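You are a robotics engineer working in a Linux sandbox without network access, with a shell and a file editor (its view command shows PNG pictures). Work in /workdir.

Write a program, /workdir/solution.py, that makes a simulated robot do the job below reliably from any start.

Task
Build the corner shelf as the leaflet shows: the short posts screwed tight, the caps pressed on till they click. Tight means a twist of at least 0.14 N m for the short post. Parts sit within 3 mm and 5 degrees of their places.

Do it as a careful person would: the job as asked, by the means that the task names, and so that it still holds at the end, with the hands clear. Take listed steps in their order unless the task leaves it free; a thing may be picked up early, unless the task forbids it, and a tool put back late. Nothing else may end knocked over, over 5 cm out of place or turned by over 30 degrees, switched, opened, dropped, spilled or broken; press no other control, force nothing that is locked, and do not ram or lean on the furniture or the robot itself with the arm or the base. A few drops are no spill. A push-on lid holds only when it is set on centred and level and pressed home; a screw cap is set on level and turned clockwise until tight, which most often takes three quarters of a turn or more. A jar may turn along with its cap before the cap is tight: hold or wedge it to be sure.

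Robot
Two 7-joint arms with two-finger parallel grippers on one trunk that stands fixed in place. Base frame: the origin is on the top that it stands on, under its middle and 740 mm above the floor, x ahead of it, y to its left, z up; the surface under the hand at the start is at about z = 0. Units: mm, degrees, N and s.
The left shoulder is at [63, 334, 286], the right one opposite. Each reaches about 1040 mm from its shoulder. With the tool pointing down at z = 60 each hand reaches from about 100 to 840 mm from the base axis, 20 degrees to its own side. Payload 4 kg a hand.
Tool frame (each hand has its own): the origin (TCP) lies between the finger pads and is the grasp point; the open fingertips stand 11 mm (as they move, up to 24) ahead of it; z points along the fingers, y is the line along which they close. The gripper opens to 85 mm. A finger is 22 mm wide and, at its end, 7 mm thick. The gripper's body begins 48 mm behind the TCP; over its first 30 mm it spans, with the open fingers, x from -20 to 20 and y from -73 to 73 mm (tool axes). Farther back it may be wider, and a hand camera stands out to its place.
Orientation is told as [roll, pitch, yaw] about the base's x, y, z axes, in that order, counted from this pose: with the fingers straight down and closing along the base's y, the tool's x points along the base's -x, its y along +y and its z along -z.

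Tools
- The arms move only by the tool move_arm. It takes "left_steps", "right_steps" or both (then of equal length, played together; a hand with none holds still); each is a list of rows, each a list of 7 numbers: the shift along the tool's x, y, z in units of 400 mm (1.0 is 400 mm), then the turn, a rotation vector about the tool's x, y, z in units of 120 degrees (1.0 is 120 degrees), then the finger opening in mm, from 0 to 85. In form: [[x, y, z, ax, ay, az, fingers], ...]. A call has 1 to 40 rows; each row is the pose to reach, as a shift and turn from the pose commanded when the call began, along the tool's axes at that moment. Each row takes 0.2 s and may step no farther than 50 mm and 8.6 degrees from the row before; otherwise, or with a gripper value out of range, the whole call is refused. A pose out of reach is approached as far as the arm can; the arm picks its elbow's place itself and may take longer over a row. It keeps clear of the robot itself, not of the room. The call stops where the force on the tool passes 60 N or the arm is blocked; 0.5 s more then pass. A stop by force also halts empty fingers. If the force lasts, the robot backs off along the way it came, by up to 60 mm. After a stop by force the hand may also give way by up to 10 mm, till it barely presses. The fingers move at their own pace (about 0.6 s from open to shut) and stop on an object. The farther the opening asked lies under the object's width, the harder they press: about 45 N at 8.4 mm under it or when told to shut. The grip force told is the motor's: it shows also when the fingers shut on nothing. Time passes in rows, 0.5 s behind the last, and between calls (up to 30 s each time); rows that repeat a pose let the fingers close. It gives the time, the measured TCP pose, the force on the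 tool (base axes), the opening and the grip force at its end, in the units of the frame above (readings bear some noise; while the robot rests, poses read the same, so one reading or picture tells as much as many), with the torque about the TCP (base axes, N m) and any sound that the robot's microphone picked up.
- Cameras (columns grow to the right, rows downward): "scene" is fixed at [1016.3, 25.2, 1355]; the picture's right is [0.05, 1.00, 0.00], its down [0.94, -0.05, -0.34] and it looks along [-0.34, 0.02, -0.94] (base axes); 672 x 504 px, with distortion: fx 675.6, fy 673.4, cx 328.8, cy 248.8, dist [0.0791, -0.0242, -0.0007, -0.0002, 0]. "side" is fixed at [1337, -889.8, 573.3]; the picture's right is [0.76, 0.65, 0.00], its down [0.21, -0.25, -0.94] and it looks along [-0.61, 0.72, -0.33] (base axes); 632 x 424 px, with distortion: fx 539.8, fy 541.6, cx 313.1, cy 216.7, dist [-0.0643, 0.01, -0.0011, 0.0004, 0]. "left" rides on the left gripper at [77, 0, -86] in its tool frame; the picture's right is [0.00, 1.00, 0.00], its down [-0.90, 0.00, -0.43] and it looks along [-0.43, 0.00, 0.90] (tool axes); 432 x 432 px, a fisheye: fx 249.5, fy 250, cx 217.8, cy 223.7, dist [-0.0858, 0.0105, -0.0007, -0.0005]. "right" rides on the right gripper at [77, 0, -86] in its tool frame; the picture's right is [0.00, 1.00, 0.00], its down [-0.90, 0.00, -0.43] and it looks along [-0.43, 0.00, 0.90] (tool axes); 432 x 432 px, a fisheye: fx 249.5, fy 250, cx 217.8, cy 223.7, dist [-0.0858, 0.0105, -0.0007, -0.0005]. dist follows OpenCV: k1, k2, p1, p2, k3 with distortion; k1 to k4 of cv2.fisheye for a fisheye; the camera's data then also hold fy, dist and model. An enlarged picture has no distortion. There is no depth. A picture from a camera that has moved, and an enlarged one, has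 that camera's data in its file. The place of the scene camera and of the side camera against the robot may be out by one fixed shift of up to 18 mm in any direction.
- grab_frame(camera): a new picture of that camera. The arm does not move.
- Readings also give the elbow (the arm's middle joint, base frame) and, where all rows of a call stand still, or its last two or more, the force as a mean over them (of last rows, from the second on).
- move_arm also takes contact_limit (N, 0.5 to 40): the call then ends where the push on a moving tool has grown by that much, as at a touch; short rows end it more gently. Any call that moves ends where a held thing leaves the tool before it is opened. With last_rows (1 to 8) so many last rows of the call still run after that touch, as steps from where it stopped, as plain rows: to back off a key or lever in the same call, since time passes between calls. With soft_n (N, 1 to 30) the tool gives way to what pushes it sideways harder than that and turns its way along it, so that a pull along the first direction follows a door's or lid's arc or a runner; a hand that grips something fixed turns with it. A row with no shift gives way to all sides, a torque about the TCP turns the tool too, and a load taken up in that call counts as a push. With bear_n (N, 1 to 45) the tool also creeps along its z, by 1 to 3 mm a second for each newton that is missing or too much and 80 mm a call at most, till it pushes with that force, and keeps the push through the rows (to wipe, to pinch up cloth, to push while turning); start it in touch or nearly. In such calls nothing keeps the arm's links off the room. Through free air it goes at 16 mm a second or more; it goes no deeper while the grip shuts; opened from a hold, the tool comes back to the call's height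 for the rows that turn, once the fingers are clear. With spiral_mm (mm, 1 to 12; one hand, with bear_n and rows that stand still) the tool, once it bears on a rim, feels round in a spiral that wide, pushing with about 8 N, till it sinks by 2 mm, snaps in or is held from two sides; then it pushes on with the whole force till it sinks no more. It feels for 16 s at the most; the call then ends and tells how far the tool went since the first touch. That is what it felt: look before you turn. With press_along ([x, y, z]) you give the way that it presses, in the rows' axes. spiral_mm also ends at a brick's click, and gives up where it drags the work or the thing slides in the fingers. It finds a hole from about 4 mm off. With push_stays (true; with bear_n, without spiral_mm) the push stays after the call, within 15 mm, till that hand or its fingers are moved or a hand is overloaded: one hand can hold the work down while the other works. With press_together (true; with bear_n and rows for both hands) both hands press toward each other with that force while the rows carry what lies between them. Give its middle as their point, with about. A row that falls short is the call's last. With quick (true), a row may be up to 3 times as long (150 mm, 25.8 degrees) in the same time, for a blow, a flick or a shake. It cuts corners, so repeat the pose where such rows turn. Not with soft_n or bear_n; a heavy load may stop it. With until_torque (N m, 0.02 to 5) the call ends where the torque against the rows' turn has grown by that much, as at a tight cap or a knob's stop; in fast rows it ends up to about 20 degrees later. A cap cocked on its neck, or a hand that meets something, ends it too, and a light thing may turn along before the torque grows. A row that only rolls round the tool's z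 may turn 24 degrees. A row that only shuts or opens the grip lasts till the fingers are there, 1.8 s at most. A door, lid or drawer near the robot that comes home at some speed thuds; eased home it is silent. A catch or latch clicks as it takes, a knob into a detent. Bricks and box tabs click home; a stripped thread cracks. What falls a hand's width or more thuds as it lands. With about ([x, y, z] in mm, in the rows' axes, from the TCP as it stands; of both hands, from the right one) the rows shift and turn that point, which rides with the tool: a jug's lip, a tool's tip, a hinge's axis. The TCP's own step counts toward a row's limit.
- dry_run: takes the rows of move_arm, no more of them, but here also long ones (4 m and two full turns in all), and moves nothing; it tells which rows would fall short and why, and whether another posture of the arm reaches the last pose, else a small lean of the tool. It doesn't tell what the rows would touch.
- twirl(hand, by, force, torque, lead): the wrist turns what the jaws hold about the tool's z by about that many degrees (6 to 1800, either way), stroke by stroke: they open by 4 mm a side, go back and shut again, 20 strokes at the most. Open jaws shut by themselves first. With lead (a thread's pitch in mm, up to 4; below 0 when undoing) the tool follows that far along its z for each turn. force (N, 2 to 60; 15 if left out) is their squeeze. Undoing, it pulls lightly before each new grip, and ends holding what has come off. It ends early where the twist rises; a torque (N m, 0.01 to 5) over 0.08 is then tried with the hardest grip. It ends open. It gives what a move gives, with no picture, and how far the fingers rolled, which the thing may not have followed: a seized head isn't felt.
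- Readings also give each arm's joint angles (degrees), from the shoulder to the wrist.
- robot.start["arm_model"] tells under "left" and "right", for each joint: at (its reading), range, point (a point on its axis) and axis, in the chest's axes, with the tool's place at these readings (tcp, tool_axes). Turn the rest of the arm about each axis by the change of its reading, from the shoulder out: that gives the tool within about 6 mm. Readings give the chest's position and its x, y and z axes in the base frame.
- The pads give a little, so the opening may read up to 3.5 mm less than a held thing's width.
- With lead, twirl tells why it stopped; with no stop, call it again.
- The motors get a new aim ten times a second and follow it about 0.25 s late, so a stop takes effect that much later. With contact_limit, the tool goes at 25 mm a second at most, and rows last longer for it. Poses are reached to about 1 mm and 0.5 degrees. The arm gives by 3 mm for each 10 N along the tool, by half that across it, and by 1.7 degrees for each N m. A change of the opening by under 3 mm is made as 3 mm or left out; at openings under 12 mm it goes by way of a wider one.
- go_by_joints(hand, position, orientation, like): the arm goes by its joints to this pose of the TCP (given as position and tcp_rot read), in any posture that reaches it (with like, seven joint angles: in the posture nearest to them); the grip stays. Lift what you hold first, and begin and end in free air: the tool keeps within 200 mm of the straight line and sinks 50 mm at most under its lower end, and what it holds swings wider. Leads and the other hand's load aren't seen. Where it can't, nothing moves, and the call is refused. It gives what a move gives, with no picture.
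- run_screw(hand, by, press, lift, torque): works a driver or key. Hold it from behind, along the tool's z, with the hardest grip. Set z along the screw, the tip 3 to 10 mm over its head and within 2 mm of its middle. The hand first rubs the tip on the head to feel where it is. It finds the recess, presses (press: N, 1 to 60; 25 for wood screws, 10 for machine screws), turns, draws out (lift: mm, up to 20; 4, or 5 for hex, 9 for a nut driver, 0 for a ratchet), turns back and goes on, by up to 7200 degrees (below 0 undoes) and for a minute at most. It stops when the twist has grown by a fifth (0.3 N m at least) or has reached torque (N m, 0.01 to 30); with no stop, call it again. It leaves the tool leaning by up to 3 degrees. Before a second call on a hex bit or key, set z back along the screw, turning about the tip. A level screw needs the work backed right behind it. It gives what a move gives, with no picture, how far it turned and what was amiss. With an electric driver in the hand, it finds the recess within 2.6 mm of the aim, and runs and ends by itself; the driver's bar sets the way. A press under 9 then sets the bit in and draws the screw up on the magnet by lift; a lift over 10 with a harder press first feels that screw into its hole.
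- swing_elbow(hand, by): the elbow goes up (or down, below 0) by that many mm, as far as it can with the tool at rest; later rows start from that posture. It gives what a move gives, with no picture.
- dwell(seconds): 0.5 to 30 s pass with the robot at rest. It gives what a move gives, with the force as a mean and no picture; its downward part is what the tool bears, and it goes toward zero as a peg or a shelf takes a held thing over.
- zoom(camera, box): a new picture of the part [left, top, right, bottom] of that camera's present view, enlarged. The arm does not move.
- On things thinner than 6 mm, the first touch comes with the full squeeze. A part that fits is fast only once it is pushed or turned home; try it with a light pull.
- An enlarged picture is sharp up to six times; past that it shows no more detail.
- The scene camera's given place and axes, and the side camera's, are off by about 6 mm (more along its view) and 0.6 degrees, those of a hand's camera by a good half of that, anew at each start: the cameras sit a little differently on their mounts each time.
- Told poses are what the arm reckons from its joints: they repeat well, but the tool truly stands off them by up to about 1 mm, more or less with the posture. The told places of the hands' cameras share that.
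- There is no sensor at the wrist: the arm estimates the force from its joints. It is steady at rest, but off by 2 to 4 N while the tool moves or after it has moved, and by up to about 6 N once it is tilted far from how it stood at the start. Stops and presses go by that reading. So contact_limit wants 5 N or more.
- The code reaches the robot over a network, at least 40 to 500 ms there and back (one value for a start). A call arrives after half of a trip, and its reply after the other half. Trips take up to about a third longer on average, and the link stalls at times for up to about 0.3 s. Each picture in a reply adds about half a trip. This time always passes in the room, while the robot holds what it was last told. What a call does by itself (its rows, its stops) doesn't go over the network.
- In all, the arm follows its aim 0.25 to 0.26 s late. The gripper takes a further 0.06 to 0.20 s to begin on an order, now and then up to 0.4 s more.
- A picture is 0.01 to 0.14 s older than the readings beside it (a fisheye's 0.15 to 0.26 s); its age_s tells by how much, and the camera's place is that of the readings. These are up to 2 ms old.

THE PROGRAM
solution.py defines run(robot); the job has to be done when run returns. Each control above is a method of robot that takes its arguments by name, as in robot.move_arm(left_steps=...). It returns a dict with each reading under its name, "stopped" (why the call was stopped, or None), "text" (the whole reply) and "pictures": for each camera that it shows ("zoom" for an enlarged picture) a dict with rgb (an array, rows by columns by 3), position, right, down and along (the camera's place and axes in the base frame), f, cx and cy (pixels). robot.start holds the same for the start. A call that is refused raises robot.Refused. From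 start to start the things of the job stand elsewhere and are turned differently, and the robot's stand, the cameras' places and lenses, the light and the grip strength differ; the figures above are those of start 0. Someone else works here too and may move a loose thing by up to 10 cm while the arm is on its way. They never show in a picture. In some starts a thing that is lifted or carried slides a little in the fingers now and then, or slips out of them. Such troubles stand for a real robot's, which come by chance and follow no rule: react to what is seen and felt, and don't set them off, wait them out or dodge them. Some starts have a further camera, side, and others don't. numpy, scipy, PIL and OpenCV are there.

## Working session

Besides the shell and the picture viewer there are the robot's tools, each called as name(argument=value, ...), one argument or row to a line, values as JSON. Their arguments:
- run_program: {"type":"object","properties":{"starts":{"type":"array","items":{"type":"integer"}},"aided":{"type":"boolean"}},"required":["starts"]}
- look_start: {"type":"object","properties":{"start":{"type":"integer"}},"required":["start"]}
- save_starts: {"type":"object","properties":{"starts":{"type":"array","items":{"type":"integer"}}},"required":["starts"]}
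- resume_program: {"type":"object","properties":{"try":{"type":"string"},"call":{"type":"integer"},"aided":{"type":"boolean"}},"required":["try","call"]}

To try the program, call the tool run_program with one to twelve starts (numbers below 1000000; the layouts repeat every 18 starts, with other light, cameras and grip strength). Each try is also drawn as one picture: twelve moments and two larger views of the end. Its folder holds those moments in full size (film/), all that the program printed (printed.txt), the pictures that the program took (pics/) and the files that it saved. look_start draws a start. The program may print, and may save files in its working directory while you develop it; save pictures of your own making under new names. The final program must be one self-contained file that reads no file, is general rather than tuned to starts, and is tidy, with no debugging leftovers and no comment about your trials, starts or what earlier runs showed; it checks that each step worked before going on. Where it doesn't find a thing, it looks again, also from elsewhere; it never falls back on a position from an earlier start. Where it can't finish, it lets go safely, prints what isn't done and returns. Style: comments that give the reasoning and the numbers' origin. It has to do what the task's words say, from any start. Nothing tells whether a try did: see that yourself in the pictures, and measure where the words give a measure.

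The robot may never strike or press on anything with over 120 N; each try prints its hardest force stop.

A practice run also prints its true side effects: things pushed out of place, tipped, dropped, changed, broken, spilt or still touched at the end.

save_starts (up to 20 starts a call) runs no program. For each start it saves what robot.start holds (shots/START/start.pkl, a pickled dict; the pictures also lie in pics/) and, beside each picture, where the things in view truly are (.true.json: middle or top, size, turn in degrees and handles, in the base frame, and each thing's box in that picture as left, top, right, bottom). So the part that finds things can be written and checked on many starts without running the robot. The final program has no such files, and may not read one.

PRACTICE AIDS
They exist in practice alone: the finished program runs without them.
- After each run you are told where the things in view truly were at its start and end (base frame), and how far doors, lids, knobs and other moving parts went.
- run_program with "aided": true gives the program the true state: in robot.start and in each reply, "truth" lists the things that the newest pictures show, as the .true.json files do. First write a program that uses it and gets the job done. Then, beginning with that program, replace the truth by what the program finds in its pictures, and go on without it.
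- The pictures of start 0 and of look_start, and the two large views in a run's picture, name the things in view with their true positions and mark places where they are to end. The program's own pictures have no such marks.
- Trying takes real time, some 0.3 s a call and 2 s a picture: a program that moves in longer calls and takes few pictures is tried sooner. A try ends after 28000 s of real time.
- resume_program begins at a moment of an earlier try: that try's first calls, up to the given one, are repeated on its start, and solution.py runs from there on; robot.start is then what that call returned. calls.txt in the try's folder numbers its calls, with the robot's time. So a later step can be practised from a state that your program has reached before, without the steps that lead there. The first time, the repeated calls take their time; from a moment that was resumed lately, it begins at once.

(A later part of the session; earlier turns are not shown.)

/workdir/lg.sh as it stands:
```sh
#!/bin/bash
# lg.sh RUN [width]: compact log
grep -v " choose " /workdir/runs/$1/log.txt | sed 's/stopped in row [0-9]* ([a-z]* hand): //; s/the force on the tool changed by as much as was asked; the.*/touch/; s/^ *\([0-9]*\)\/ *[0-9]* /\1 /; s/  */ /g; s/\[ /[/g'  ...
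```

```bash
cd /workdir; for r in runs/031*; do echo -n "$(basename $r): "; grep TROUBLE $r/log.txt | sed "s/.*Mishap(.//; s/the commanded.*//; s/.) *$//" | cut -c1-75 | uniq -c | tr -s ' ' | tr '\n' ';'; echo -n " snaps $(grep -c "SOUND.*snap" $r/log.txt) thud $(grep -c "SOUND.*thud" $r/log.txt) tight $(grep "'by': 45" $r/log.txt | grep -c 'torque asked')"; echo; cat $r/printed.txt; done; ./lg.sh 031_start303 230 | grep "calibrate\|review\|square\|TRUE-h" | head -24
```

```text
031_start300:  1 a short post is no longer where it was; 1 the left hand was stopped on its way: stopped in row 5 (left hand): the hel; snaps 3 thud 0 tight 3
031_start301:  1 a cap is not in the right hand as it should be; snaps 3 thud 0 tight 3
031_start302:  snaps 3 thud 0 tight 3
031_start303:  1 the right hand was stopped on its way: stopped in row 6 (right hand): the h; snaps 3 thud 1 tight 3
031_start304:  snaps 3 thud 0 tight 3
031_start305:  snaps 3 thud 0 tight 3
031_start306:  1 a short post is no longer where it was; snaps 3 thud 0 tight 3
031_start307:  snaps 3 thud 0 tight 3
031_start308:  snaps 3 thud 0 tight 3
031_start309:  1 a short post is no longer where it was; snaps 3 thud 0 tight 3
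031_start310:  1 a short post is no longer where it was; 1 the right hand was stopped on its way: stopped in row 1 (right hand): the h; 1 a holed tier is not to be seen in the left hand; snaps 3 thud 0 tight 3
031_start311:  snaps 3 thud 0 tight 3
52 calibrate [right, P[375.8 -14.8 23. ] lean180 cam-1] => P[365.6 -20.9 22.9] lean180 cam-0 (array([0. , -1.8, 3.6, -0.2, 0.3, 0.1]), 'b0.71[365.6 -20.9 22.9] h0.49[365.6 -20.9 22.9]') (42s)
85 calibrate [left, P[375.8 -14.8 23. ] lean180 cam-1] => P[364.6 -20.2 22.8] lean180 cam-0 (array([5.1, -1.5, -4.9, 0. , 0.2, 0. ]), 'b0.73[364.6 -20.2 22.8] h0.51[364.6 -20.2 22.8]') (49s)
416 review [right] => None b0.38[369.7 -18.8 22.7] b0.79[365.3 -18.7 22.9] s0.58[390.9 7.9 33. ] s0.00 s0.00 #16 (12s)
645 review [right] => None b0.26[369.4 -17.8 22.6] b0.85[365.1 -22.4 22.9] s0.71[391. 4.2 33.3] s0.47[505.9 4. 32. ] s0.01 #21 (11s)
861 review [right] => None b0.82[369.3 -22.9 22.6] b0.84[369.3 -22.9 22.5] s0.62[394.3 4.2 32.5] s0.51[509.8 6.2 32.2] s0.61[392.6 118.6 31.8] #26 (11s)
876 review [left] => None b0.46[372.3 -22.4 22.2] b0.81[368. -22.2 22.4] s0.58[392.8 4.8 32.7] s0.54[508.2 6.8 32.1] s0.62[391.3 119.4 32.2] #27 (13s)
895 square_up [] => True (26s)
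903 review [left] => None b0.23[369.4 -16.2 22.3] b0.84[365.1 -20.8 22.2] s0.60[390.6 5.7 32.3] s0.58[506.1 4.8 31.7] s0.63[391.8 120.4 31.9] #29 (13s)
903 square_up [] => False (0s)
927 approach [left, H[436.8 306.3 48.8] t0 b-0, P[436.7 237.3 75.8] lean0 cam0, 19.00] => None h0.5 TRUE-h [13.2 12.7 4.2] t0 y90.0 #31 (15s)
934 look_in_hand [left] => None st 0.13 0.13 wide 0.73 SLID | t0->1 shift [0.4 0.2 -1.3] | TRUE-h [0.3 0.1 0.4] t1 y90.0 #32 (5s)
946 look_in_hand [left] => None st 0.64 0.63 wide 0.63 | t0->0 shift [0.1 -0.1 -0. ] | TRUE-h [0.2 -0.5 0.7] t0 y90.0 #33 (6s)
958 review [left] => None h0.39[369.8 -17.1 101.9] h0.88[365.4 -21.7 101.5] l0.00 l0.00 l0.00 #34 (12s)
1024 review [left] => None h0.33[369.8 -16.9 101.2] h0.89[365.5 -21.3 101.7] l0.91[390.8 5. 111.9] l0.00 l0.00 #38 (11s)
1086 review [left] => None h0.30[370.2 -16.7 101.5] h0.89[365.7 -21.2 101.8] l0.90[391. 5.1 112. ] l0.83[505.8 5.4 111.9] l0.00 #42 (13s)
1144 review [left] => None h0.47[365.4 -16.8 101.2] h0.88[365.7 -21.1 101.7] l0.92[391. 5.3 111.8] l0.77[505.8 5.7 111.6] l0.67[391.8 120.9 111. ] #46 (16s)
1162 review [right] => None h0.47[366.3 -19.9 99.7] h0.87[366.5 -22.3 101.9] l0.87[392.1 3.9 111.7] l0.67[506.9 3.9 110.9] l0.90[392.1 119.6 111.1] #47 (19s)
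1188 approach [right, H[437.1 -204.2 48.8] t0 b-0, P[437.2 -273.7 75.8] lean0 cam-0, 19.00] => None h0.7 TRUE-h [12.9 13.2 4.2] t0 y90.0 #49 (12s)
1196 look_in_hand [right] => None st 0.05 0.06 wide 0.79 SLID | t0->1 shift [-0.1 0. -6.8] | TRUE-h [-1.2 0.6 0.6] t1 y90.0 #50 (5s)
1205 look_in_hand [right] => None st 0.73 0.74 wide 0.74 | t0->0 shift [0. -0.1 -0.1] | TRUE-h [-1. 0.7 0.4] t0 y90.0 #51 (9s)
1218 review [right] => None h0.37[370.4 -17.4 205.5] h0.88[365.9 -21.8 205.6] c0.05 c0.06 c0.05 #52 (23s)
1337 review [left] => None h0.58[369.3 -21.3 205.1] h0.86[365.2 -21.2 205.2] c0.83[390.9 4.7 215.3] c0.06 c0.05 #56 (18s)
1425 review [left] => None h0.33[369.9 -16.6 206.1] h0.83[365.6 -21.3 205.8] c0.67[391.3 4.5 215.8] c0.83[505.9 4.5 215.5] c0.08 #60 (14s)
1555 review [right] => None h0.39[366.6 -17.4 206.2] h0.86[366.7 -22. 206. ] c0.73[392.4 4. 216. ] c0.87[507.2 3.7 216. ] c0.06 #67 (14s)
```

```bash
cd /workdir && ./lg.sh 031_start301 200 | grep -B5 -A12 TROUBLE | cut -c1-200; echo; ./lg.sh 031_start310 200 | grep -B6 -A8 "TROUBLE.*holed" | cut -c1-200; for s in 300 306 309; do ./lg.sh 031_start$s 200 | grep -B3 -A9 -m1 "TROUBLE" | grep "inspect\|approach" | cut -c1-150; echo; done
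```

```text
1203 === WORK 9 cap
1216 inspect [[638.2 -254.2 14.8], 25] => [C[638.2 -254.3 24.4] t0 b-172] #58 (16s)
1256 approach [right, C[638.2 -254.2 24.4] t0 b-172, P[637.5 -255.4 48.6] lean15 cam-125, 40] => None c0.7 TRUE-p [-0.2 0.2 -0.4] t0 y24.0 #59 (26s)
1257 take [right P[637.5 -255.4 48.6] lean15 cam-125 -> P[391.5 7.4 251.6] lean15 cam45 open 40/31] => RAISED (27s)
1257 set_on [cap] => RAISED (130s)
1257 TROUBLE Mishap('a cap is not in the right hand as it should be') 
1257 STATE f681 call 681
1270 survey_tiers [] => None [] #60 (13s)
1270 clear_shelf [] => None (0s)
1281 review [right] => None h0.20[369.6 -20.4 206.1] h0.89[364.6 -19.6 205.8] c0.06 c0.06 c0.06 #61 (24s)
1303 inspect [[638.2 -254.2 14.8], 45.00] => [] #62 (20s)
1312 inspect [[609.3 -168.9 14.8], 45.00] => [C[574.3 -164.1 24.3] t0 b-38, C[609. -170. 24.3] t0 b17] #63 (22s)
1312 survey [cap] => None [C[683.3 -130.3 9.5] t0 b-22, C[574.3 -164.1 24.3] t0 b-38, C[609. -170. 24.3] t0 b17] (76s)
1312 STATE c726 call 726
1312 === WORK 9 cap
1336 inspect [[574.3 -164.1 14.8], 25] => [C[574.1 -164.2 24.3] t0 b10] #64 (18s)
1384 approach [left, C[574.2 -163.8 24.3] t0 b10, P[575.3 -164.3 48.5] lean15 cam175, 40] => None c0.8 TRUE-p [-0.2 -0.2 -0.3] t0 y29.0 #65 (30s)
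1386 take [left P[576.7 -163.4 48.7] lean15 cam175 -> P[391.4 7.4 251.6] lean15 cam-135 open 40/31] => None (25.8, array([36.9, 62.8, -32.4, 51.5, 44.3, 64.9, 116.4])) (34s)

1127 square_up [] => True (21s)
1135 review [left] => None b0.87[366.5 -70.1 22.3] b0.88[366.5 -70.1 22.2] s0.64[391.9 -43.5 32.7] s0.60[507.3 -43.8 32.6] s0.65[392.4 70.2 33. ] #43 (12s)
1145 inspect_tier [[436.7 256.7 46.1], [38. 18.]] => H[438.5 257.5 48.8] t0 b-0 #44 (10s)
1161 approach [left, H[436.8 256.8 48.9] t0 b0, P[438. 188. 75.7] lean0 cam-0, 19.00] => None h0.2 TRUE-h [13.2 13.2 4.1] t0 y90.0 #45 (16s)
1164 take [left P[437.3 187.3 75.6] lean0 cam0 -> P[438.1 -67.9 138.2] lean0 cam-0 open 19/19] => None (4.8, array([20.7, 27.5, 0. , 110.4, 0.2, 42.2, -20.9])) (20s)
1172 look_in_hand [left] => RAISED #46 (20s)
1172 TROUBLE Mishap('a holed tier is not to be seen in the left hand') 
1172 STATE f551 call 551
1188 look_in_hand [left] => None st 0.00 0.00 wide 0.13 FAR | t0->6 shift [0. -2.3 -16.7] | TRUE-h [0.7 0.1 0.4] t6 y90.0 #47 (13s)
1197 feel -12.0 went -10.2 False
1201 let_go [left] => None (4s)
1201 set_down [left P[437.3 187.3 75.6] lean0 cam0 -> P[437.3 187.3 75.6] lean0 cam0 open 19/19] => None H[438.2 256. 46.3] t0 b0 (30s)
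1209 survey_tiers [] => None [H[438.2 256.9 45.9] t1 b-0, H[435.3 -253. 45.6] t0 b-0] #48 (11s)
1209 clear_shelf [] => None (0s)
1222 review [left] => None b0.84[366.6 -70. 22.3] b0.86[366.6 -70. 22.2] s0.63[392.1 -43.4 32.6] s0.60[507.4 -43.8 32.3] s0.65[392.5 70.2 33.2] #49 (23s)
810 approach [right, S[488. 105.1 26.8] t90 b180, P[485.5 105.1 41.8] lean45 cam-0, 37.20] => RAISED #29 (15s)
858 inspect [[488. 105.1 14.8], 45.00] => [] #32 (16s)
869 inspect [[631.8 234.6 14.8], 45.00] => [C[628.3 239.8 9.9] t0 b-14] #33 (11s)
878 inspect [[569.8 124.6 14.8], 45.00] => [S[570.2 122.5 27. ] t90 b-173] #34 (12s)

263 approach [right, S[588.2 -59.9 27.1] t90 b-90, P[588.2 -62.4 42. ] lean45 cam90, 37.20] => RAISED #15 (14s)
310 inspect [[588.2 -59.9 14.8], 45.00] => [] #18 (18s)
320 inspect [[565.2 -150.8 14.8], 45.00] => [S[567.1 -151.6 26.8] t90 b-104] #19 (12s)

780 approach [right, S[576.9 -59. 26.6] t90 b-90, P[576.9 -61.5 41.6] lean45 cam90, 37.20] => RAISED #26 (12s)
837 inspect [[576.9 -59. 14.8], 45.00] => [] #29 (16s)
848 inspect [[552.1 -139.6 14.8], 25] => [S[550.7 -148.5 26.6] t90 b-97] #30 (11s)
```

```bash
cd /workdir && cat build.sh; ./build.sh g_job.py h_build.py; wc -l solution.py; awk 'length>120' solution.py; grep -n "print(\|open(\|pickle\|truth\|import " solution.py; grep -n -i "start [0-9]\|trial\|earlier\|debug\|TODO" solution.py; grep -h SOUND runs/031*/log.txt | sed 's/.*SOUND//' | sort | uniq -c; python3 - <<'E'
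import ast,re
src=open('/workdir/solution.py').read(); t=ast.parse(src)
names=[n.name for n in ast.walk(t) if isinstance(n,(ast.FunctionDef,ast.ClassDef))]
names+=[x.id for n in t.body if isinstance(n,ast.Assign) for tg in n.targets for x in ast.walk(tg) if isinstance(x,ast.Name)]
print('unused:',[n for n in set(names) if len(re.findall(r'\b'+n+r'\b',src))<2])
for f in ast.walk(t):
    if isinstance(f,ast.FunctionDef):
        st={n.id for n in ast.walk(f) if isinstance(n,ast.Name) and isinstance(n.ctx,ast.Store)}|{a.arg for a in f.args.args}
        ld={n.id for n in ast.walk(f) if isinstance(n,ast.Name) and isinstance(n.ctx,ast.Load)}
        if st-ld-{'_','self'}: print(f.name,st-ld-{'_','self'})
import builtins
g={}; exec(src,g)
known=set(g)|set(dir(builtins))
for f in t.body:
    loc={n.id for n in ast.walk(f) if isinstance(n,ast.Name) and isinstance(n.ctx,ast.Store)}|{n.arg for n in ast.walk(f) if isinstance(n,ast.arg)}|{n.name for n in ast.walk(f) if isinstance(n,(ast.FunctionDef,ast.ExceptHandler))}
    u={n.id for n in ast.walk(f) if isinstance(n,ast.Name)}-loc-known
    if u: print('undefined',u)
E
sed -n '/def look_in_hand/,/def let_go/p;/def lay_tier/,/def work_on/p;/^def run/,$p' solution.py
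```

```text
#!/bin/bash
cd /workdir/dev; cat b_motion.py c_shapes.py d_vision.py d2_spot.py e_room.py f_eyes.py "$@" > ../solution.py; python3 -m pyflakes ../solution.py 2>/dev/null | head; python3 -c "import ast;ast.parse(open('/workdir/solution.py').read())"
2013 solution.py
14:import contextlib
15:import copy
16:import functools
17:import itertools
19:import cv2
20:import numpy as np
21:from scipy.spatial.transform import Rotation
2013:        print(f"Not done: {', '.join(place.kind.name for place in job.to_do)}. Last trouble: {trouble}")
     36  move_arm [('heard', 'snap')]
      1  move_arm [('heard', 'thud')]
unused: ['__matmul__', '__call__', '__add__']
edges {'eye'}
    def look_in_hand(self, hand):
        """Measures how the held part sits now: it can slide and turn between the pads, but no more.
        One camera tells its depth only to some 3 mm, so the pose in which it was gripped stands
        unless the picture clearly speaks against it."""
        kind, carried, doubt, steady = hand.held.kind, hand.carried, vec(4, 4, 4, 4, 4, 1), np.full(6, 0.3)
        if kind in PEGS:
            # Turned so that its own y is the tool's, which makes the doubts easy to state.
            carried, doubt = carried @ Pose(R=turn(Z * (bearing(carried.R[1]) - 90))), vec(4, 0.5, 4, 0.5, 4, 0.1)
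            # An upright part that slides does so along its axis.
            steady[2] = 3 if angle((hand.pose @ carried).axis, Z) < 10 else 0.3
        pads = Pose(Z * (fingertip(kind.width) - 8))
        near = [(0, 0, 0), (-7, 0, 0), (7, 0, 0), (0, 7, 0), (0, -5, 0), (0, 0, -8), (0, 0, 8)]
        far = itertools.product((-10, 0, 10), (0, 10), range(-36, 37, 12))
        for margin, slides, least in ((12, near, 0.42), (30, far, 0.55)):
            views = snap(hand, *frames(Part(kind, hand.pose @ carried), margin))
            self.check_grip(hand)
            if kind is LONG:
                # In the hand's shadow it takes on the colour of the wood below, so edges of any colour count.
                views[0].mat, least = None, least + 0.1
            tool = views[0].carrier
            starts = [tool @ pads.nudged(vec(x, 0, z, 0, lean, 0)) @ pads.inv() @ carried for x, z, lean in slides]
            poses = [fit(kind, tool @ carried, views, steady, (*reaches, 2, 1.5, 1, 1)) for reaches in ((), (6, 4, 3))]
            poses += [fit(kind, start, views, doubt, (5, 4, 3, 2, 1.5, 1, 1)) for start in starts]
            trusts = [0.22, 0.17] + [0] * len(starts)
            merits = [support(kind, pose, views) + trust for pose, trust in zip(poses, trusts)]
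            if max(merits) > least:
                hand.carried = tool.inv() @ poses[int(np.argmax(merits))]
                return
        raise Mishap(f"a {kind.name} is not to be seen in the {hand.name} hand")

    def let_go(self, hand):
    def lay_tier(self, place):
        room = self.room
        if not room.loose(HOLED):
            raise Mishap("no holed tier is to be seen")
        tier = min(room.loose(HOLED), key=lambda tier: plan_tier(room, self.hands, tier, place.pose)[0])
        self.review(self.nearest(tier.middle))
        for _ in range(2):
            if self.to_do[0] is place and place.on[0].kind is SHORT and self.square_up():
                self.review(self.nearest(tier.middle))
        if self.to_do[0] is not place:
            raise Mishap("a post is not in its place")
        plan = self.take_tier(tier, place.pose)
        hand, clear = plan.hand, place.on[0].kind.height - place.on[0].kind.body
        for _ in range(3):
            travel(room, hand, plan.aimed(place.pose) + Z * (clear + 25))
            self.look_in_hand(hand)
            hand.settle(plan.aimed(place.pose) + Z * (clear + 5))
            hand.feel(Z * -(clear + 9))
            # A tier that catches on a spigot tips in the fingers, with too little force to be felt.
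            # Once it is less than its own thickness too high, all three are through their holes.
            self.look_in_hand(hand)
            if apart(hand.pose @ hand.carried, place.pose) < PLATE - 1:
                break
            hand.withdraw(Z * (clear + 25))
        else:
            raise Mishap("a holed tier does not go over the spigots")
        self.let_go(hand)
        place.fill(plan.part)
        place.part.pose = place.pose

    def work_on(self, place):
def run(robot):
    job, setbacks = Job(robot), []
    # Each mishap leads to a fresh look at everything. Six at the same stage of the work end the attempt.
    while job.to_do and setbacks.count(len(job.to_do)) < 6:
        try:
            if setbacks:
                job.free_hands()
            job.take_stock(forget=setbacks.count(len(job.to_do)) == 3)
            while job.to_do:
                job.work_on(job.to_do[0])
        except Exception as error:      # a refused call or a fit that breaks down must not leave a part in mid-air
            trouble = error
            setbacks.append(len(job.to_do))
    with contextlib.suppress(Mishap, robot.Refused):
        job.free_hands()
    if job.to_do:
        print(f"Not done: {', '.join(place.kind.name for place in job.to_do)}. Last trouble: {trouble}")
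```

run_program(
  starts=[400,401,402,403,404,405,406,407,408,409,410,411],
)

```text
start 400: the program ran to its end; ended at 1505 s after 840 calls; force stops 0; side effects: none; picture: runs/032_start400/film.png
truly, at the start (base frame, mm): holed tier middle [450.0, -240.0, 53.0], turned 90.0 degrees; holed tier middle [450.0, 270.0, 53.0], turned 90.0 degrees; long post middle [600.0, 220.0, 72.0], turned 90.0 degrees; long post middle [600.0, 285.0, 72.0], turned 90.0 degrees; long post middle [600.0, 350.0, 72.0], turned 90.0 degrees; short post middle [604.0, -380.0, 27.0], turned 80.0 degrees; post cap middle [614.0, 136.0, 24.0], turned -147.0 degrees; short post middle [593.0, -106.0, 27.0], turned -161.0 degrees; post cap middle [547.0, 231.0, 24.0], turned 103.0 degrees; short post middle [529.0, -108.0, 27.0], turned 100.0 degrees; post cap middle [683.0, 384.0, 9.0], turned -121.0 degrees; studded bottom tier middle [450.0, 15.0, 32.0], turned 90.0 degrees; corner shelf leaflet middle [172.0, 0.0, 133.0], turned 86.0 degrees; corner shelf kit board middle [495.0, 15.0, 20.0], turned 90.0 degrees; seat cover middle [289.0, 619.0, 58.0], its own corners [[418.0, 736.0, 59.0], [170.0, 741.0, 59.0], [163.0, 508.0, 59.0], [411.0, 504.0, 59.0]], 100% lying open; stool seat board middle [290.0, 620.0, 49.0], turned 180.0 degrees
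truly, at the end (base frame, mm): holed tier middle [450.0, 13.0, 219.0], turned 90.0 degrees; holed tier middle [451.0, 14.0, 115.0], turned 90.0 degrees; long post middle [506.0, -46.0, 168.0], turned 132.0 degrees; long post middle [391.0, 70.0, 168.0], turned 61.0 degrees; long post middle [391.0, -45.0, 168.0], turned 45.0 degrees; short post middle [391.0, -44.0, 80.0], turned -30.0 degrees; post cap middle [391.0, 70.0, 225.0], turned -161.0 degrees; short post middle [506.0, -45.0, 80.0], turned -75.0 degrees; post cap middle [391.0, -45.0, 225.0], turned 0.0 degrees; short post middle [392.0, 71.0, 80.0], turned -135.0 degrees; post cap middle [506.0, -46.0, 225.0], turned -177.0 degrees; seat cover middle [289.0, 619.0, 58.0], its own corners [[418.0, 736.0, 59.0], [170.0, 741.0, 59.0], [163.0, 508.0, 59.0], [411.0, 504.0, 59.0]], 100% lying open; stool seat board middle [290.0, 620.0, 49.0], turned 180.0 degrees

start 401: the program ran to its end; ended at 1549 s after 927 calls; force stops 0; side effects: none; picture: runs/032_start401/film.png
truly, at the start (base frame, mm): holed tier middle [400.0, -240.0, 53.0], turned 90.0 degrees; holed tier middle [400.0, 270.0, 53.0], turned 90.0 degrees; long post middle [550.0, 220.0, 72.0], turned 90.0 degrees; long post middle [550.0, 285.0, 72.0], turned 90.0 degrees; long post middle [550.0, 350.0, 72.0], turned 90.0 degrees; short post middle [631.0, -235.0, 12.0], turned -86.0 degrees; post cap middle [582.0, 101.0, 24.0], turned 149.0 degrees; short post middle [532.0, -205.0, 27.0], turned -31.0 degrees; post cap middle [562.0, -96.0, 24.0], turned -22.0 degrees; short post middle [633.0, -44.0, 12.0], turned 105.0 degrees; post cap middle [488.0, -146.0, 24.0], turned -67.0 degrees; studded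 bottom tier middle [400.0, 15.0, 32.0], turned 90.0 degrees; corner shelf kit board middle [445.0, 15.0, 20.0], turned 90.0 degrees; corner shelf leaflet middle [160.0, 15.0, 133.0], turned 90.0 degrees
truly, at the end (base frame, mm): holed tier middle [401.0, 15.0, 219.0], turned 90.0 degrees; holed tier middle [402.0, 15.0, 115.0], turned 89.0 degrees; long post middle [342.0, 72.0, 168.0], turned 65.0 degrees; long post middle [456.0, -44.0, 168.0], turned 47.0 degrees; long post middle [341.0, -44.0, 168.0], turned 45.0 degrees; short post middle [343.0, 72.0, 80.0], turned 30.0 degrees; post cap middle [341.0, -44.0, 225.0], turned 18.0 degrees; short post middle [456.0, -45.0, 80.0], turned -105.0 degrees; post cap middle [456.0, -44.0, 225.0], turned 13.0 degrees; short post middle [341.0, -43.0, 80.0], turned 46.0 degrees; post cap middle [342.0, 72.0, 225.0], turned 180.0 degrees; seat cover middle [238.0, 619.0, 58.0], its own corners [[368.0, 736.0, 59.0], [120.0, 741.0, 59.0], [113.0, 509.0, 59.0], [361.0, 504.0, 59.0]], 100% lying open; stool seat board middle [240.0, 620.0, 49.0], turned 180.0 degrees
truly, parts that move: island right top drawer slides from 0 (shut) to 351 (open) mm: 0 at the start, 0 to 0 on the way, 0 at the end

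start 402: the program ran to its end; ended at 1820 s after 872 calls; force stops 0; side effects: none; picture: runs/032_start402/film.png
truly, at the start (base frame, mm): holed tier middle [450.0, -290.0, 53.0], turned 90.0 degrees; holed tier middle [450.0, 220.0, 53.0], turned 90.0 degrees; long post middle [600.0, 170.0, 72.0], turned 90.0 degrees; long post middle [600.0, 235.0, 72.0], turned 90.0 degrees; long post middle [600.0, 300.0, 72.0], turned 90.0 degrees; short post middle [683.0, -201.0, 15.0], turned -57.0 degrees; post cap middle [535.0, -393.0, 24.0], turned -132.0 degrees; short post middle [646.0, -428.0, 27.0], turned 88.0 degrees; post cap middle [685.0, -105.0, 9.0], turned -160.0 degrees; short post middle [562.0, -163.0, 27.0], turned 142.0 degrees; post cap middle [554.0, 167.0, 24.0], turned -52.0 degrees; studded bottom tier middle [450.0, -35.0, 32.0], turned 90.0 degrees; corner shelf kit board middle [495.0, -35.0, 20.0], turned 90.0 degrees; corner shelf leaflet middle [194.0, -37.0, 133.0], turned 92.0 degrees
truly, at the end (base frame, mm): holed tier middle [450.0, -291.0, 53.0], turned 90.0 degrees; holed tier middle [450.0, 219.0, 53.0], turned 90.0 degrees; long post middle [600.0, 170.0, 72.0], turned 90.0 degrees; long post middle [600.0, 235.0, 72.0], turned 90.0 degrees; long post middle [600.0, 300.0, 72.0], turned 90.0 degrees; short post middle [391.0, -96.0, 80.0], turned -43.0 degrees; post cap middle [535.0, -393.0, 24.0], turned -132.0 degrees; short post middle [427.0, 140.0, 27.0], turned 62.0 degrees; post cap middle [685.0, -105.0, 9.0], turned -160.0 degrees; short post middle [506.0, -95.0, 80.0], turned -52.0 degrees; post cap middle [554.0, 167.0, 24.0], turned -52.0 degrees; seat cover middle [289.0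, 569.0, 58.0], its own corners [[418.0, 686.0, 59.0], [170.0, 691.0, 59.0], [163.0, 458.0, 59.0], [411.0, 454.0, 59.0]], 100% lying open; stool seat board middle [290.0, 570.0, 49.0], turned 180.0 degrees
truly, parts that move: first panel cam turns from 0 (shut) to 170 (open) degrees: -0 at the start, -0 to -0 on the way, -0 at the end; island right top drawer slides from 0 (shut) to 351 (open) mm: 0 at the start, 0 to 0 on the way, 0 at the end
Not done: short post, holed tier, long post, long post, long post, holed tier, cap, cap, cap. Last trouble: there is no room to grip a short post

start 403: the program ran to its end; ended at 1340 s after 647 calls; force stops 0; side effects: none; picture: runs/032_start403/film.png
truly, at the start (base frame, mm): holed tier middle [450.0, -190.0, 53.0], turned 90.0 degrees; holed tier middle [450.0, 320.0, 53.0], turned 90.0 degrees; long post middle [600.0, 270.0, 72.0], turned 90.0 degrees; long post middle [600.0, 335.0, 72.0], turned 90.0 degrees; long post middle [600.0, 400.0, 72.0], turned 90.0 degrees; short post middle [487.0, -55.0, 27.0], turned 95.0 degrees; post cap middle [513.0, -130.0, 24.0], turned -173.0 degrees; short post middle [616.0, -279.0, 27.0], turned 162.0 degrees; post cap middle [677.0, 244.0, 9.0], turned 153.0 degrees; short post middle [705.0, 83.0, 12.0], turned 91.0 degrees; post cap middle [548.0, 191.0, 24.0], turned 46.0 degrees; seat cover middle [288.0, 669.0, 58.0], its own corners [[418.0, 786.0, 59.0], [170.0, 791.0, 59.0], [163.0, 559.0, 59.0], [411.0, 554.0, 59.0]], 100% lying open; stool seat board middle [290.0, 670.0, 49.0], turned 180.0 degrees; corner shelf leaflet middle [193.0, 54.0, 133.0], turned 93.0 degrees; studded bottom tier middle [450.0, 65.0, 32.0], turned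 90.0 degrees; oak moulding middle [-20.0, 590.0, 60.0], turned -180.0 degrees
truly, at the end (base frame, mm): holed tier middle [450.0, -190.0, 53.0], turned 90.0 degrees; holed tier middle [450.0, 320.0, 53.0], turned 90.0 degrees; long post middle [600.0, 270.0, 72.0], turned 90.0 degrees; long post middle [600.0, 335.0, 72.0], turned 90.0 degrees; long post middle [600.0, 400.0, 72.0], turned 90.0 degrees; short post middle [441.0, 235.0, 27.0], turned 62.0 degrees; post cap middle [513.0, -130.0, 24.0], turned -173.0 degrees; short post middle [505.0, 5.0, 80.0], turned -103.0 degrees; post cap middle [677.0, 244.0, 9.0], turned 153.0 degrees; short post middle [390.0, 5.0, 80.0], turned 15.0 degrees; post cap middle [548.0, 191.0, 24.0], turned 45.0 degrees; seat cover middle [288.0, 669.0, 58.0], its own corners [[418.0, 786.0, 59.0], [170.0, 791.0, 59.0], [163.0, 559.0, 59.0], [411.0, 554.0, 59.0]], 100% lying open; stool seat board middle [290.0, 670.0, 49.0], turned 180.0 degrees
Not done: short post, holed tier, long post, long post, long post, holed tier, cap, cap, cap. Last trouble: a short post is not home

start 404: the program ran to its end; ended at 3639 s after 2110 calls; force stops 0; side effects: cor short1 on the floor; picture: runs/032_start404/film.png
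truly, at the start (base frame, mm): holed tier middle [450.0, -190.0, 53.0], turned 90.0 degrees; holed tier middle [450.0, 320.0, 53.0], turned 90.0 degrees; long post middle [600.0, 270.0, 72.0], turned 90.0 degrees; long post middle [600.0, 335.0, 72.0], turned 90.0 degrees; long post middle [600.0, 400.0, 72.0], turned 90.0 degrees; short post middle [678.0, -92.0, 12.0], turned -14.0 degrees; post cap middle [624.0, -39.0, 24.0], turned -65.0 degrees; short post middle [501.0, -62.0, 27.0], turned 92.0 degrees; post cap middle [572.0, 83.0, 24.0], turned 117.0 degrees; short post middle [646.0, 62.0, 27.0], turned 163.0 degrees; post cap middle [600.0, 227.0, 24.0], turned -86.0 degrees; corner shelf leaflet middle [195.0, 48.0, 133.0], turned 91.0 degrees; studded bottom tier middle [450.0, 65.0, 32.0], turned 90.0 degrees; corner shelf kit board middle [495.0, 65.0, 20.0], turned 90.0 degrees
truly, at the end (base frame, mm): holed tier middle [450.0, -190.0, 53.0], turned 90.0 degrees; holed tier middle [450.0, 320.0, 53.0], turned 90.0 degrees; long post middle [600.0, 270.0, 72.0], turned 90.0 degrees; long post middle [600.0, 335.0, 72.0], turned 90.0 degrees; long post middle [600.0, 400.0, 72.0], turned 90.0 degrees; short post middle [2096.0, -2986.0, -728.0], turned -83.0 degrees; post cap middle [624.0, -39.0, 24.0], turned -65.0 degrees; short post middle [505.0, 6.0, 80.0], turned -103.0 degrees; post cap middle [572.0, 83.0, 24.0], turned 117.0 degrees; short post middle [390.0, 6.0, 80.0], turned 45.0 degrees; post cap middle [600.0, 227.0, 24.0], turned -86.0 degrees; seat cover middle [289.0, 669.0, 58.0], its own corners [[418.0, 786.0, 59.0], [170.0, 791.0, 59.0], [163.0, 558.0, 59.0], [411.0, 554.0, 59.0]], 100% lying open; stool seat board middle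 [290.0, 670.0, 49.0], turned 180.0 degrees
truly, parts that move: first panel cam turns from 0 (shut) to 170 (open) degrees: -0 at the start, -0 to -0 on the way, -0 at the end; island right top drawer slides from 0 (shut) to 351 (open) mm: 0 at the start, 0 to 0 on the way, 0 at the end
Not done: short post, holed tier, long post, long post, long post, holed tier, cap, cap, cap. Last trouble: no short post is to be seen

start 405: the program ran to its end; ended at 1611 s after 915 calls; force stops 0; side effects: none; picture: runs/032_start405/film.png
truly, at the start (base frame, mm): holed tier middle [450.0, -190.0, 53.0], turned 90.0 degrees; holed tier middle [450.0, 320.0, 53.0], turned 90.0 degrees; long post middle [600.0, 270.0, 72.0], turned 90.0 degrees; long post middle [600.0, 335.0, 72.0], turned 90.0 degrees; long post middle [600.0, 400.0, 72.0], turned 90.0 degrees; short post middle [608.0, -22.0, 27.0], turned 158.0 degrees; post cap middle [669.0, 65.0, 15.0], turned -46.0 degrees; short post middle [682.0, -272.0, 16.0], turned -65.0 degrees; post cap middle [555.0, 230.0, 24.0], turned 54.0 degrees; short post middle [571.0, -92.0, 27.0], turned 102.0 degrees; post cap middle [645.0, -172.0, 24.0], turned 35.0 degrees; studded bottom tier middle [450.0, 65.0, 32.0], turned 90.0 degrees; corner shelf leaflet middle [172.0, 55.0, 133.0], turned 89.0 degrees; corner shelf kit board middle [495.0, 65.0, 20.0], turned 90.0 degrees
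truly, at the end (base frame, mm): holed tier middle [450.0, 65.0, 219.0], turned 90.0 degrees; holed tier middle [450.0, 65.0, 115.0], turned 90.0 degrees; long post middle [391.0, 122.0, 168.0], turned 67.0 degrees; long post middle [506.0, 6.0, 168.0], turned 46.0 degrees; long post middle [391.0, 6.0, 168.0], turned 54.0 degrees; short post middle [391.0, 121.0, 80.0], turned 13.0 degrees; post cap middle [391.0, 122.0, 225.0], turned -45.0 degrees; short post middle [391.0, 6.0, 80.0], turned -41.0 degrees; post cap middle [506.0, 6.0, 225.0], turned 125.0 degrees; short post middle [506.0, 6.0, 80.0], turned -101.0 degrees; post cap middle [391.0, 6.0, 225.0], turned 79.0 degrees; seat cover middle [289.0, 669.0, 58.0], its own corners [[418.0, 786.0, 59.0], [170.0, 791.0, 59.0], [163.0, 558.0, 59.0], [411.0, 554.0, 59.0]], 100% lying open; stool seat board middle [290.0, 670.0, 49.0], turned 180.0 degrees
truly, parts that move: island right top drawer slides from 0 (shut) to 351 (open) mm: 0 at the start, 0 to 0 on the way, 0 at the end

start 406: the program ran to its end; ended at 1868 s after 981 calls; force stops 0; side effects: none; picture: runs/032_start406/film.png
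truly, at the start (base frame, mm): holed tier middle [450.0, -240.0, 53.0], turned 90.0 degrees; holed tier middle [450.0, 270.0, 53.0], turned 90.0 degrees; long post middle [600.0, 220.0, 72.0], turned 90.0 degrees; long post middle [600.0, 285.0, 72.0], turned 90.0 degrees; long post middle [600.0, 350.0, 72.0], turned 90.0 degrees; short post middle [594.0, -373.0, 27.0], turned -82.0 degrees; post cap middle [537.0, -215.0, 24.0], turned 107.0 degrees; short post middle [619.0, -126.0, 27.0], turned -75.0 degrees; post cap middle [545.0, -148.0, 24.0], turned 47.0 degrees; short post middle [629.0, -47.0, 27.0], turned 125.0 degrees; post cap middle [642.0, 197.0, 24.0], turned -67.0 degrees; studded bottom tier middle [450.0, 15.0, 32.0], turned 90.0 degrees; corner shelf kit board middle [495.0, 15.0, 20.0], turned 90.0 degrees; corner shelf leaflet middle [210.0, 15.0, 133.0], turned 90.0 degrees
truly, at the end (base frame, mm): holed tier middle [451.0, 15.0, 219.0], turned 91.0 degrees; holed tier middle [451.0, 14.0, 115.0], turned 90.0 degrees; long post middle [391.0, 70.0, 168.0], turned 16.0 degrees; long post middle [507.0, -44.0, 168.0], turned 47.0 degrees; long post middle [392.0, -44.0, 168.0], turned 50.0 degrees; short post middle [392.0, -44.0, 80.0], turned -29.0 degrees; post cap middle [507.0, -44.0, 225.0], turned 157.0 degrees; short post middle [507.0, -44.0, 80.0], turned -73.0 degrees; post cap middle [392.0, -44.0, 225.0], turned 90.0 degrees; short post middle [391.0, 71.0, 80.0], turned -63.0 degrees; post cap middle [391.0, 70.0, 225.0], turned -59.0 degrees; seat cover middle [288.0, 619.0, 58.0], its own corners [[418.0, 736.0, 59.0], [170.0, 741.0, 59.0], [163.0, 509.0, 59.0], [411.0, 504.0, 59.0]], 100% lying open; stool seat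 board middle [290.0, 620.0, 49.0], turned 180.0 degrees

start 407: the program ran to its end; ended at 1864 s after 917 calls; force stops 0; side effects: none; picture: runs/032_start407/film.png
truly, at the start (base frame, mm): holed tier middle [450.0, -190.0, 53.0], turned 90.0 degrees; holed tier middle [450.0, 320.0, 53.0], turned 90.0 degrees; long post middle [600.0, 270.0, 72.0], turned 90.0 degrees; long post middle [600.0, 335.0, 72.0], turned 90.0 degrees; long post middle [600.0, 400.0, 72.0], turned 90.0 degrees; short post middle [688.0, 19.0, 12.0], turned 7.0 degrees; post cap middle [613.0, -59.0, 24.0], turned -44.0 degrees; short post middle [537.0, -329.0, 27.0], turned -7.0 degrees; post cap middle [549.0, 296.0, 24.0], turned -165.0 degrees; short post middle [655.0, -284.0, 27.0], turned -55.0 degrees; post cap middle [673.0, -47.0, 9.0], turned 150.0 degrees; studded bottom tier middle [450.0, 65.0, 32.0], turned 90.0 degrees; corner shelf kit board middle [495.0, 65.0, 20.0], turned 90.0 degrees; corner shelf leaflet middle [191.0, 61.0, 133.0], turned 89.0 degrees
truly, at the end (base frame, mm): holed tier middle [450.0, 65.0, 219.0], turned 89.0 degrees; holed tier middle [450.0, 64.0, 115.0], turned 90.0 degrees; long post middle [392.0, 122.0, 168.0], turned 55.0 degrees; long post middle [506.0, 5.0, 168.0], turned 50.0 degrees; long post middle [391.0, 6.0, 168.0], turned 133.0 degrees; short post middle [391.0, 121.0, 80.0], turned 90.0 degrees; post cap middle [391.0, 6.0, 225.0], turned -63.0 degrees; short post middle [506.0, 6.0, 80.0], turned -105.0 degrees; post cap middle [506.0, 5.0, 225.0], turned -23.0 degrees; short post middle [391.0, 6.0, 80.0], turned -21.0 degrees; post cap middle [392.0, 122.0, 225.0], turned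 75.0 degrees; seat cover middle [288.0, 669.0, 58.0], its own corners [[418.0, 786.0, 59.0], [170.0, 791.0, 59.0], [163.0, 559.0, 59.0], [411.0, 554.0, 59.0]], 100% lying open; stool seat board middle [290.0, 670.0, 49.0], turned 180.0 degrees
truly, parts that move: island right top drawer slides from 0 (shut) to 351 (open) mm: 0 at the start, 0 to 0 on the way, 0 at the end

start 408: the program ran to its end; ended at 1835 s after 988 calls; force stops 0; side effects: none; picture: runs/032_start408/film.png
truly, at the start (base frame, mm): holed tier middle [400.0, -240.0, 53.0], turned 90.0 degrees; holed tier middle [400.0, 270.0, 53.0], turned 90.0 degrees; long post middle [550.0, 220.0, 72.0], turned 90.0 degrees; long post middle [550.0, 285.0, 72.0], turned 90.0 degrees; long post middle [550.0, 350.0, 72.0], turned 90.0 degrees; short post middle [404.0, -110.0, 27.0], turned 112.0 degrees; post cap middle [628.0, 241.0, 9.0], turned -75.0 degrees; short post middle [632.0, -341.0, 15.0], turned 60.0 degrees; post cap middle [532.0, -186.0, 24.0], turned -141.0 degrees; short post middle [581.0, -93.0, 27.0], turned -56.0 degrees; post cap middle [446.0, -132.0, 24.0], turned 2.0 degrees; seat cover middle [239.0, 619.0, 58.0], its own corners [[368.0, 736.0, 59.0], [120.0, 741.0, 59.0], [113.0, 508.0, 59.0], [361.0, 504.0, 59.0]], 100% lying open; stool seat board middle [240.0, 620.0, 49.0], turned 180.0 degrees; cordless stapler middle [272.0, 890.0, 67.0], turned -177.0 degrees; cordless stapler trigger middle [270.0, 871.0, 67.0], slid to -0.0 (shut 0.0, open 7.0); studded bottom tier middle [400.0, 15.0, 32.0], turned 90.0 degrees
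truly, at the end (base frame, mm): holed tier middle [401.0, 16.0, 219.0], turned 90.0 degrees; holed tier middle [401.0, 16.0, 115.0], turned 90.0 degrees; long post middle [342.0, 73.0, 168.0], turned 61.0 degrees; long post middle [456.0, -44.0, 168.0], turned 44.0 degrees; long post middle [342.0, -43.0, 168.0], turned 45.0 degrees; short post middle [456.0, -43.0, 80.0], turned -74.0 degrees; post cap middle [456.0, -44.0, 225.0], turned -149.0 degrees; short post middle [341.0, -43.0, 80.0], turned -17.0 degrees; post cap middle [342.0, -43.0, 225.0], turned -76.0 degrees; short post middle [342.0, 72.0, 80.0], turned -154.0 degrees; post cap middle [342.0, 73.0, 225.0], turned -107.0 degrees; seat cover middle [239.0, 619.0, 58.0], its own corners [[368.0, 736.0, 59.0], [120.0, 741.0, 59.0], [113.0, 508.0, 59.0], [361.0, 504.0, 59.0]], 100% lying open; stool seat board middle [240.0, 620.0, 49.0], turned 180.0 degrees
truly, parts that move: cordless stapler trigger slides from 0 (shut) to 7 (open) mm: -0 at the start, -0 to -0 on the way, -0 at the end; first panel cam turns from 0 (shut) to 170 (open) degrees: -0 at the start, -0 to -0 on the way, -0 at the end; island right top drawer slides from 0 (shut) to 351 (open) mm: 0 at the start, 0 to 0 on the way, 0 at the end

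start 409: the program ran to its end; ended at 1599 s after 875 calls; force stops 0; side effects: none; picture: runs/032_start409/film.png
truly, at the start (base frame, mm): holed tier middle [450.0, -190.0, 53.0], turned 90.0 degrees; holed tier middle [450.0, 320.0, 53.0], turned 90.0 degrees; long post middle [600.0, 270.0, 72.0], turned 90.0 degrees; long post middle [600.0, 335.0, 72.0], turned 90.0 degrees; long post middle [600.0, 400.0, 72.0], turned 90.0 degrees; short post middle [535.0, -322.0, 27.0], turned -158.0 degrees; post cap middle [683.0, -130.0, 9.0], turned -172.0 degrees; short post middle [635.0, 30.0, 27.0], turned 81.0 degrees; post cap middle [638.0, -254.0, 24.0], turned 24.0 degrees; short post middle [590.0, -363.0, 12.0], turned 15.0 degrees; post cap middle [574.0, -164.0, 24.0], turned 29.0 degrees; seat cover middle [289.0, 669.0, 58.0], its own corners [[418.0, 786.0, 59.0], [170.0, 791.0, 59.0], [163.0, 558.0, 59.0], [411.0, 554.0, 59.0]], 100% lying open; stool seat board middle [290.0, 670.0, 49.0], turned 180.0 degrees; studded bottom tier middle [450.0, 65.0, 32.0], turned 90.0 degrees; corner shelf kit board middle [495.0, 65.0, 20.0], turned 90.0 degrees; cordless stapler middle [322.0, 940.0, 67.0], turned -177.0 degrees
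truly, at the end (base frame, mm): holed tier middle [450.0, 65.0, 219.0], turned 90.0 degrees; holed tier middle [450.0, 65.0, 115.0], turned 90.0 degrees; long post middle [506.0, 6.0, 168.0], turned 62.0 degrees; long post middle [391.0, 5.0, 168.0], turned 53.0 degrees; long post middle [391.0, 121.0, 168.0], turned 45.0 degrees; short post middle [391.0, 121.0, 80.0], turned 46.0 degrees; post cap middle [391.0, 121.0, 225.0], turned 45.0 degrees; short post middle [391.0, 6.0, 80.0], turned 25.0 degrees; post cap middle [506.0, 6.0, 225.0], turned 75.0 degrees; short post middle [506.0, 6.0, 80.0], turned -160.0 degrees; post cap middle [391.0, 5.0, 225.0], turned 149.0 degrees; seat cover middle [289.0, 669.0, 58.0], its own corners [[418.0, 786.0, 59.0], [170.0, 791.0, 59.0], [163.0, 558.0, 59.0], [411.0, 554.0, 59.0]], 100% lying open; stool seat board middle [290.0, 670.0, 49.0], turned 180.0 degrees
truly, parts that move: cordless stapler trigger slides from 0 (shut) to 7 (open) mm: -0 at the start, -0 to -0 on the way, -0 at the end; island right top drawer slides from 0 (shut) to 351 (open) mm: 0 at the start, 0 to 0 on the way, 0 at the end

start 410: the program ran to its end; ended at 1837 s after 961 calls; force stops 0; side effects: none; picture: runs/032_start410/film.png
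truly, at the start (base frame, mm): holed tier middle [450.0, -190.0, 53.0], turned 90.0 degrees; holed tier middle [450.0, 320.0, 53.0], turned 90.0 degrees; long post middle [600.0, 270.0, 72.0], turned 90.0 degrees; long post middle [600.0, 335.0, 72.0], turned 90.0 degrees; long post middle [600.0, 400.0, 72.0], turned 90.0 degrees; short post middle [641.0, -308.0, 27.0], turned 149.0 degrees; post cap middle [685.0, -191.0, 9.0], turned 24.0 degrees; short post middle [576.0, -166.0, 27.0], turned 48.0 degrees; post cap middle [569.0, 165.0, 24.0], turned 7.0 degrees; short post middle [550.0, -321.0, 27.0], turned 113.0 degrees; post cap middle [616.0, 174.0, 24.0], turned 81.0 degrees; studded bottom tier middle [450.0, 65.0, 32.0], turned 90.0 degrees; corner shelf kit board middle [495.0, 65.0, 20.0], turned 90.0 degrees; corner shelf leaflet middle [168.0, 21.0, 133.0], turned 89.0 degrees
truly, at the end (base frame, mm): holed tier middle [449.0, 65.0, 219.0], turned 90.0 degrees; holed tier middle [449.0, 65.0, 115.0], turned 90.0 degrees; long post middle [390.0, 121.0, 168.0], turned 59.0 degrees; long post middle [504.0, 5.0, 168.0], turned 49.0 degrees; long post middle [390.0, 6.0, 168.0], turned 45.0 degrees; short post middle [390.0, 6.0, 80.0], turned -15.0 degrees; post cap middle [390.0, 121.0, 225.0], turned 10.0 degrees; short post middle [505.0, 6.0, 80.0], turned -134.0 degrees; post cap middle [504.0, 5.0, 225.0], turned 69.0 degrees; short post middle [390.0, 121.0, 80.0], turned -59.0 degrees; post cap middle [390.0, 6.0, 225.0], turned 94.0 degrees; seat cover middle [289.0, 669.0, 58.0], its own corners [[418.0, 786.0, 59.0], [170.0, 791.0, 59.0], [163.0, 558.0, 59.0], [411.0, 554.0, 59.0]], 100% lying open; stool seat board middle [290.0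, 670.0, 49.0], turned 180.0 degrees

start 411: the program ran to its end; ended at 1807 s after 927 calls; force stops 0; side effects: none; picture: runs/032_start411/film.png
truly, at the start (base frame, mm): holed tier middle [450.0, -190.0, 53.0], turned 90.0 degrees; holed tier middle [450.0, 320.0, 53.0], turned 90.0 degrees; long post middle [600.0, 270.0, 72.0], turned 90.0 degrees; long post middle [600.0, 335.0, 72.0], turned 90.0 degrees; long post middle [600.0, 400.0, 72.0], turned 90.0 degrees; short post middle [565.0, -267.0, 27.0], turned 47.0 degrees; post cap middle [579.0, 20.0, 24.0], turned 166.0 degrees; short post middle [568.0, -381.0, 12.0], turned -87.0 degrees; post cap middle [697.0, 53.0, 9.0], turned -101.0 degrees; short post middle [629.0, -139.0, 27.0], turned -129.0 degrees; post cap middle [641.0, 152.0, 24.0], turned 6.0 degrees; studded bottom tier middle [450.0, 65.0, 32.0], turned 90.0 degrees; corner shelf kit board middle [495.0, 65.0, 20.0], turned 90.0 degrees; corner shelf leaflet middle [195.0, 55.0, 133.0], turned 89.0 degrees
truly, at the end (base frame, mm): holed tier middle [451.0, 64.0, 219.0], turned 89.0 degrees; holed tier middle [451.0, 65.0, 115.0], turned 89.0 degrees; long post middle [393.0, 121.0, 168.0], turned 61.0 degrees; long post middle [506.0, 4.0, 168.0], turned 52.0 degrees; long post middle [391.0, 6.0, 168.0], turned 41.0 degrees; short post middle [392.0, 121.0, 80.0], turned -76.0 degrees; post cap middle [506.0, 4.0, 225.0], turned -91.0 degrees; short post middle [391.0, 6.0, 80.0], turned 165.0 degrees; post cap middle [393.0, 121.0, 225.0], turned 20.0 degrees; short post middle [506.0, 5.0, 80.0], turned -100.0 degrees; post cap middle [391.0, 6.0, 225.0], turned 119.0 degrees; seat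 cover middle [289.0, 669.0, 58.0], its own corners [[418.0, 786.0, 59.0], [170.0, 791.0, 59.0], [163.0, 558.0, 59.0], [411.0, 554.0, 59.0]], 100% lying open; stool seat board middle [290.0, 670.0, 49.0], turned 180.0 degrees
truly, parts that move: island right top drawer slides from 0 (shut) to 351 (open) mm: 0 at the start, 0 to 0 on the way, 0 at the end
```

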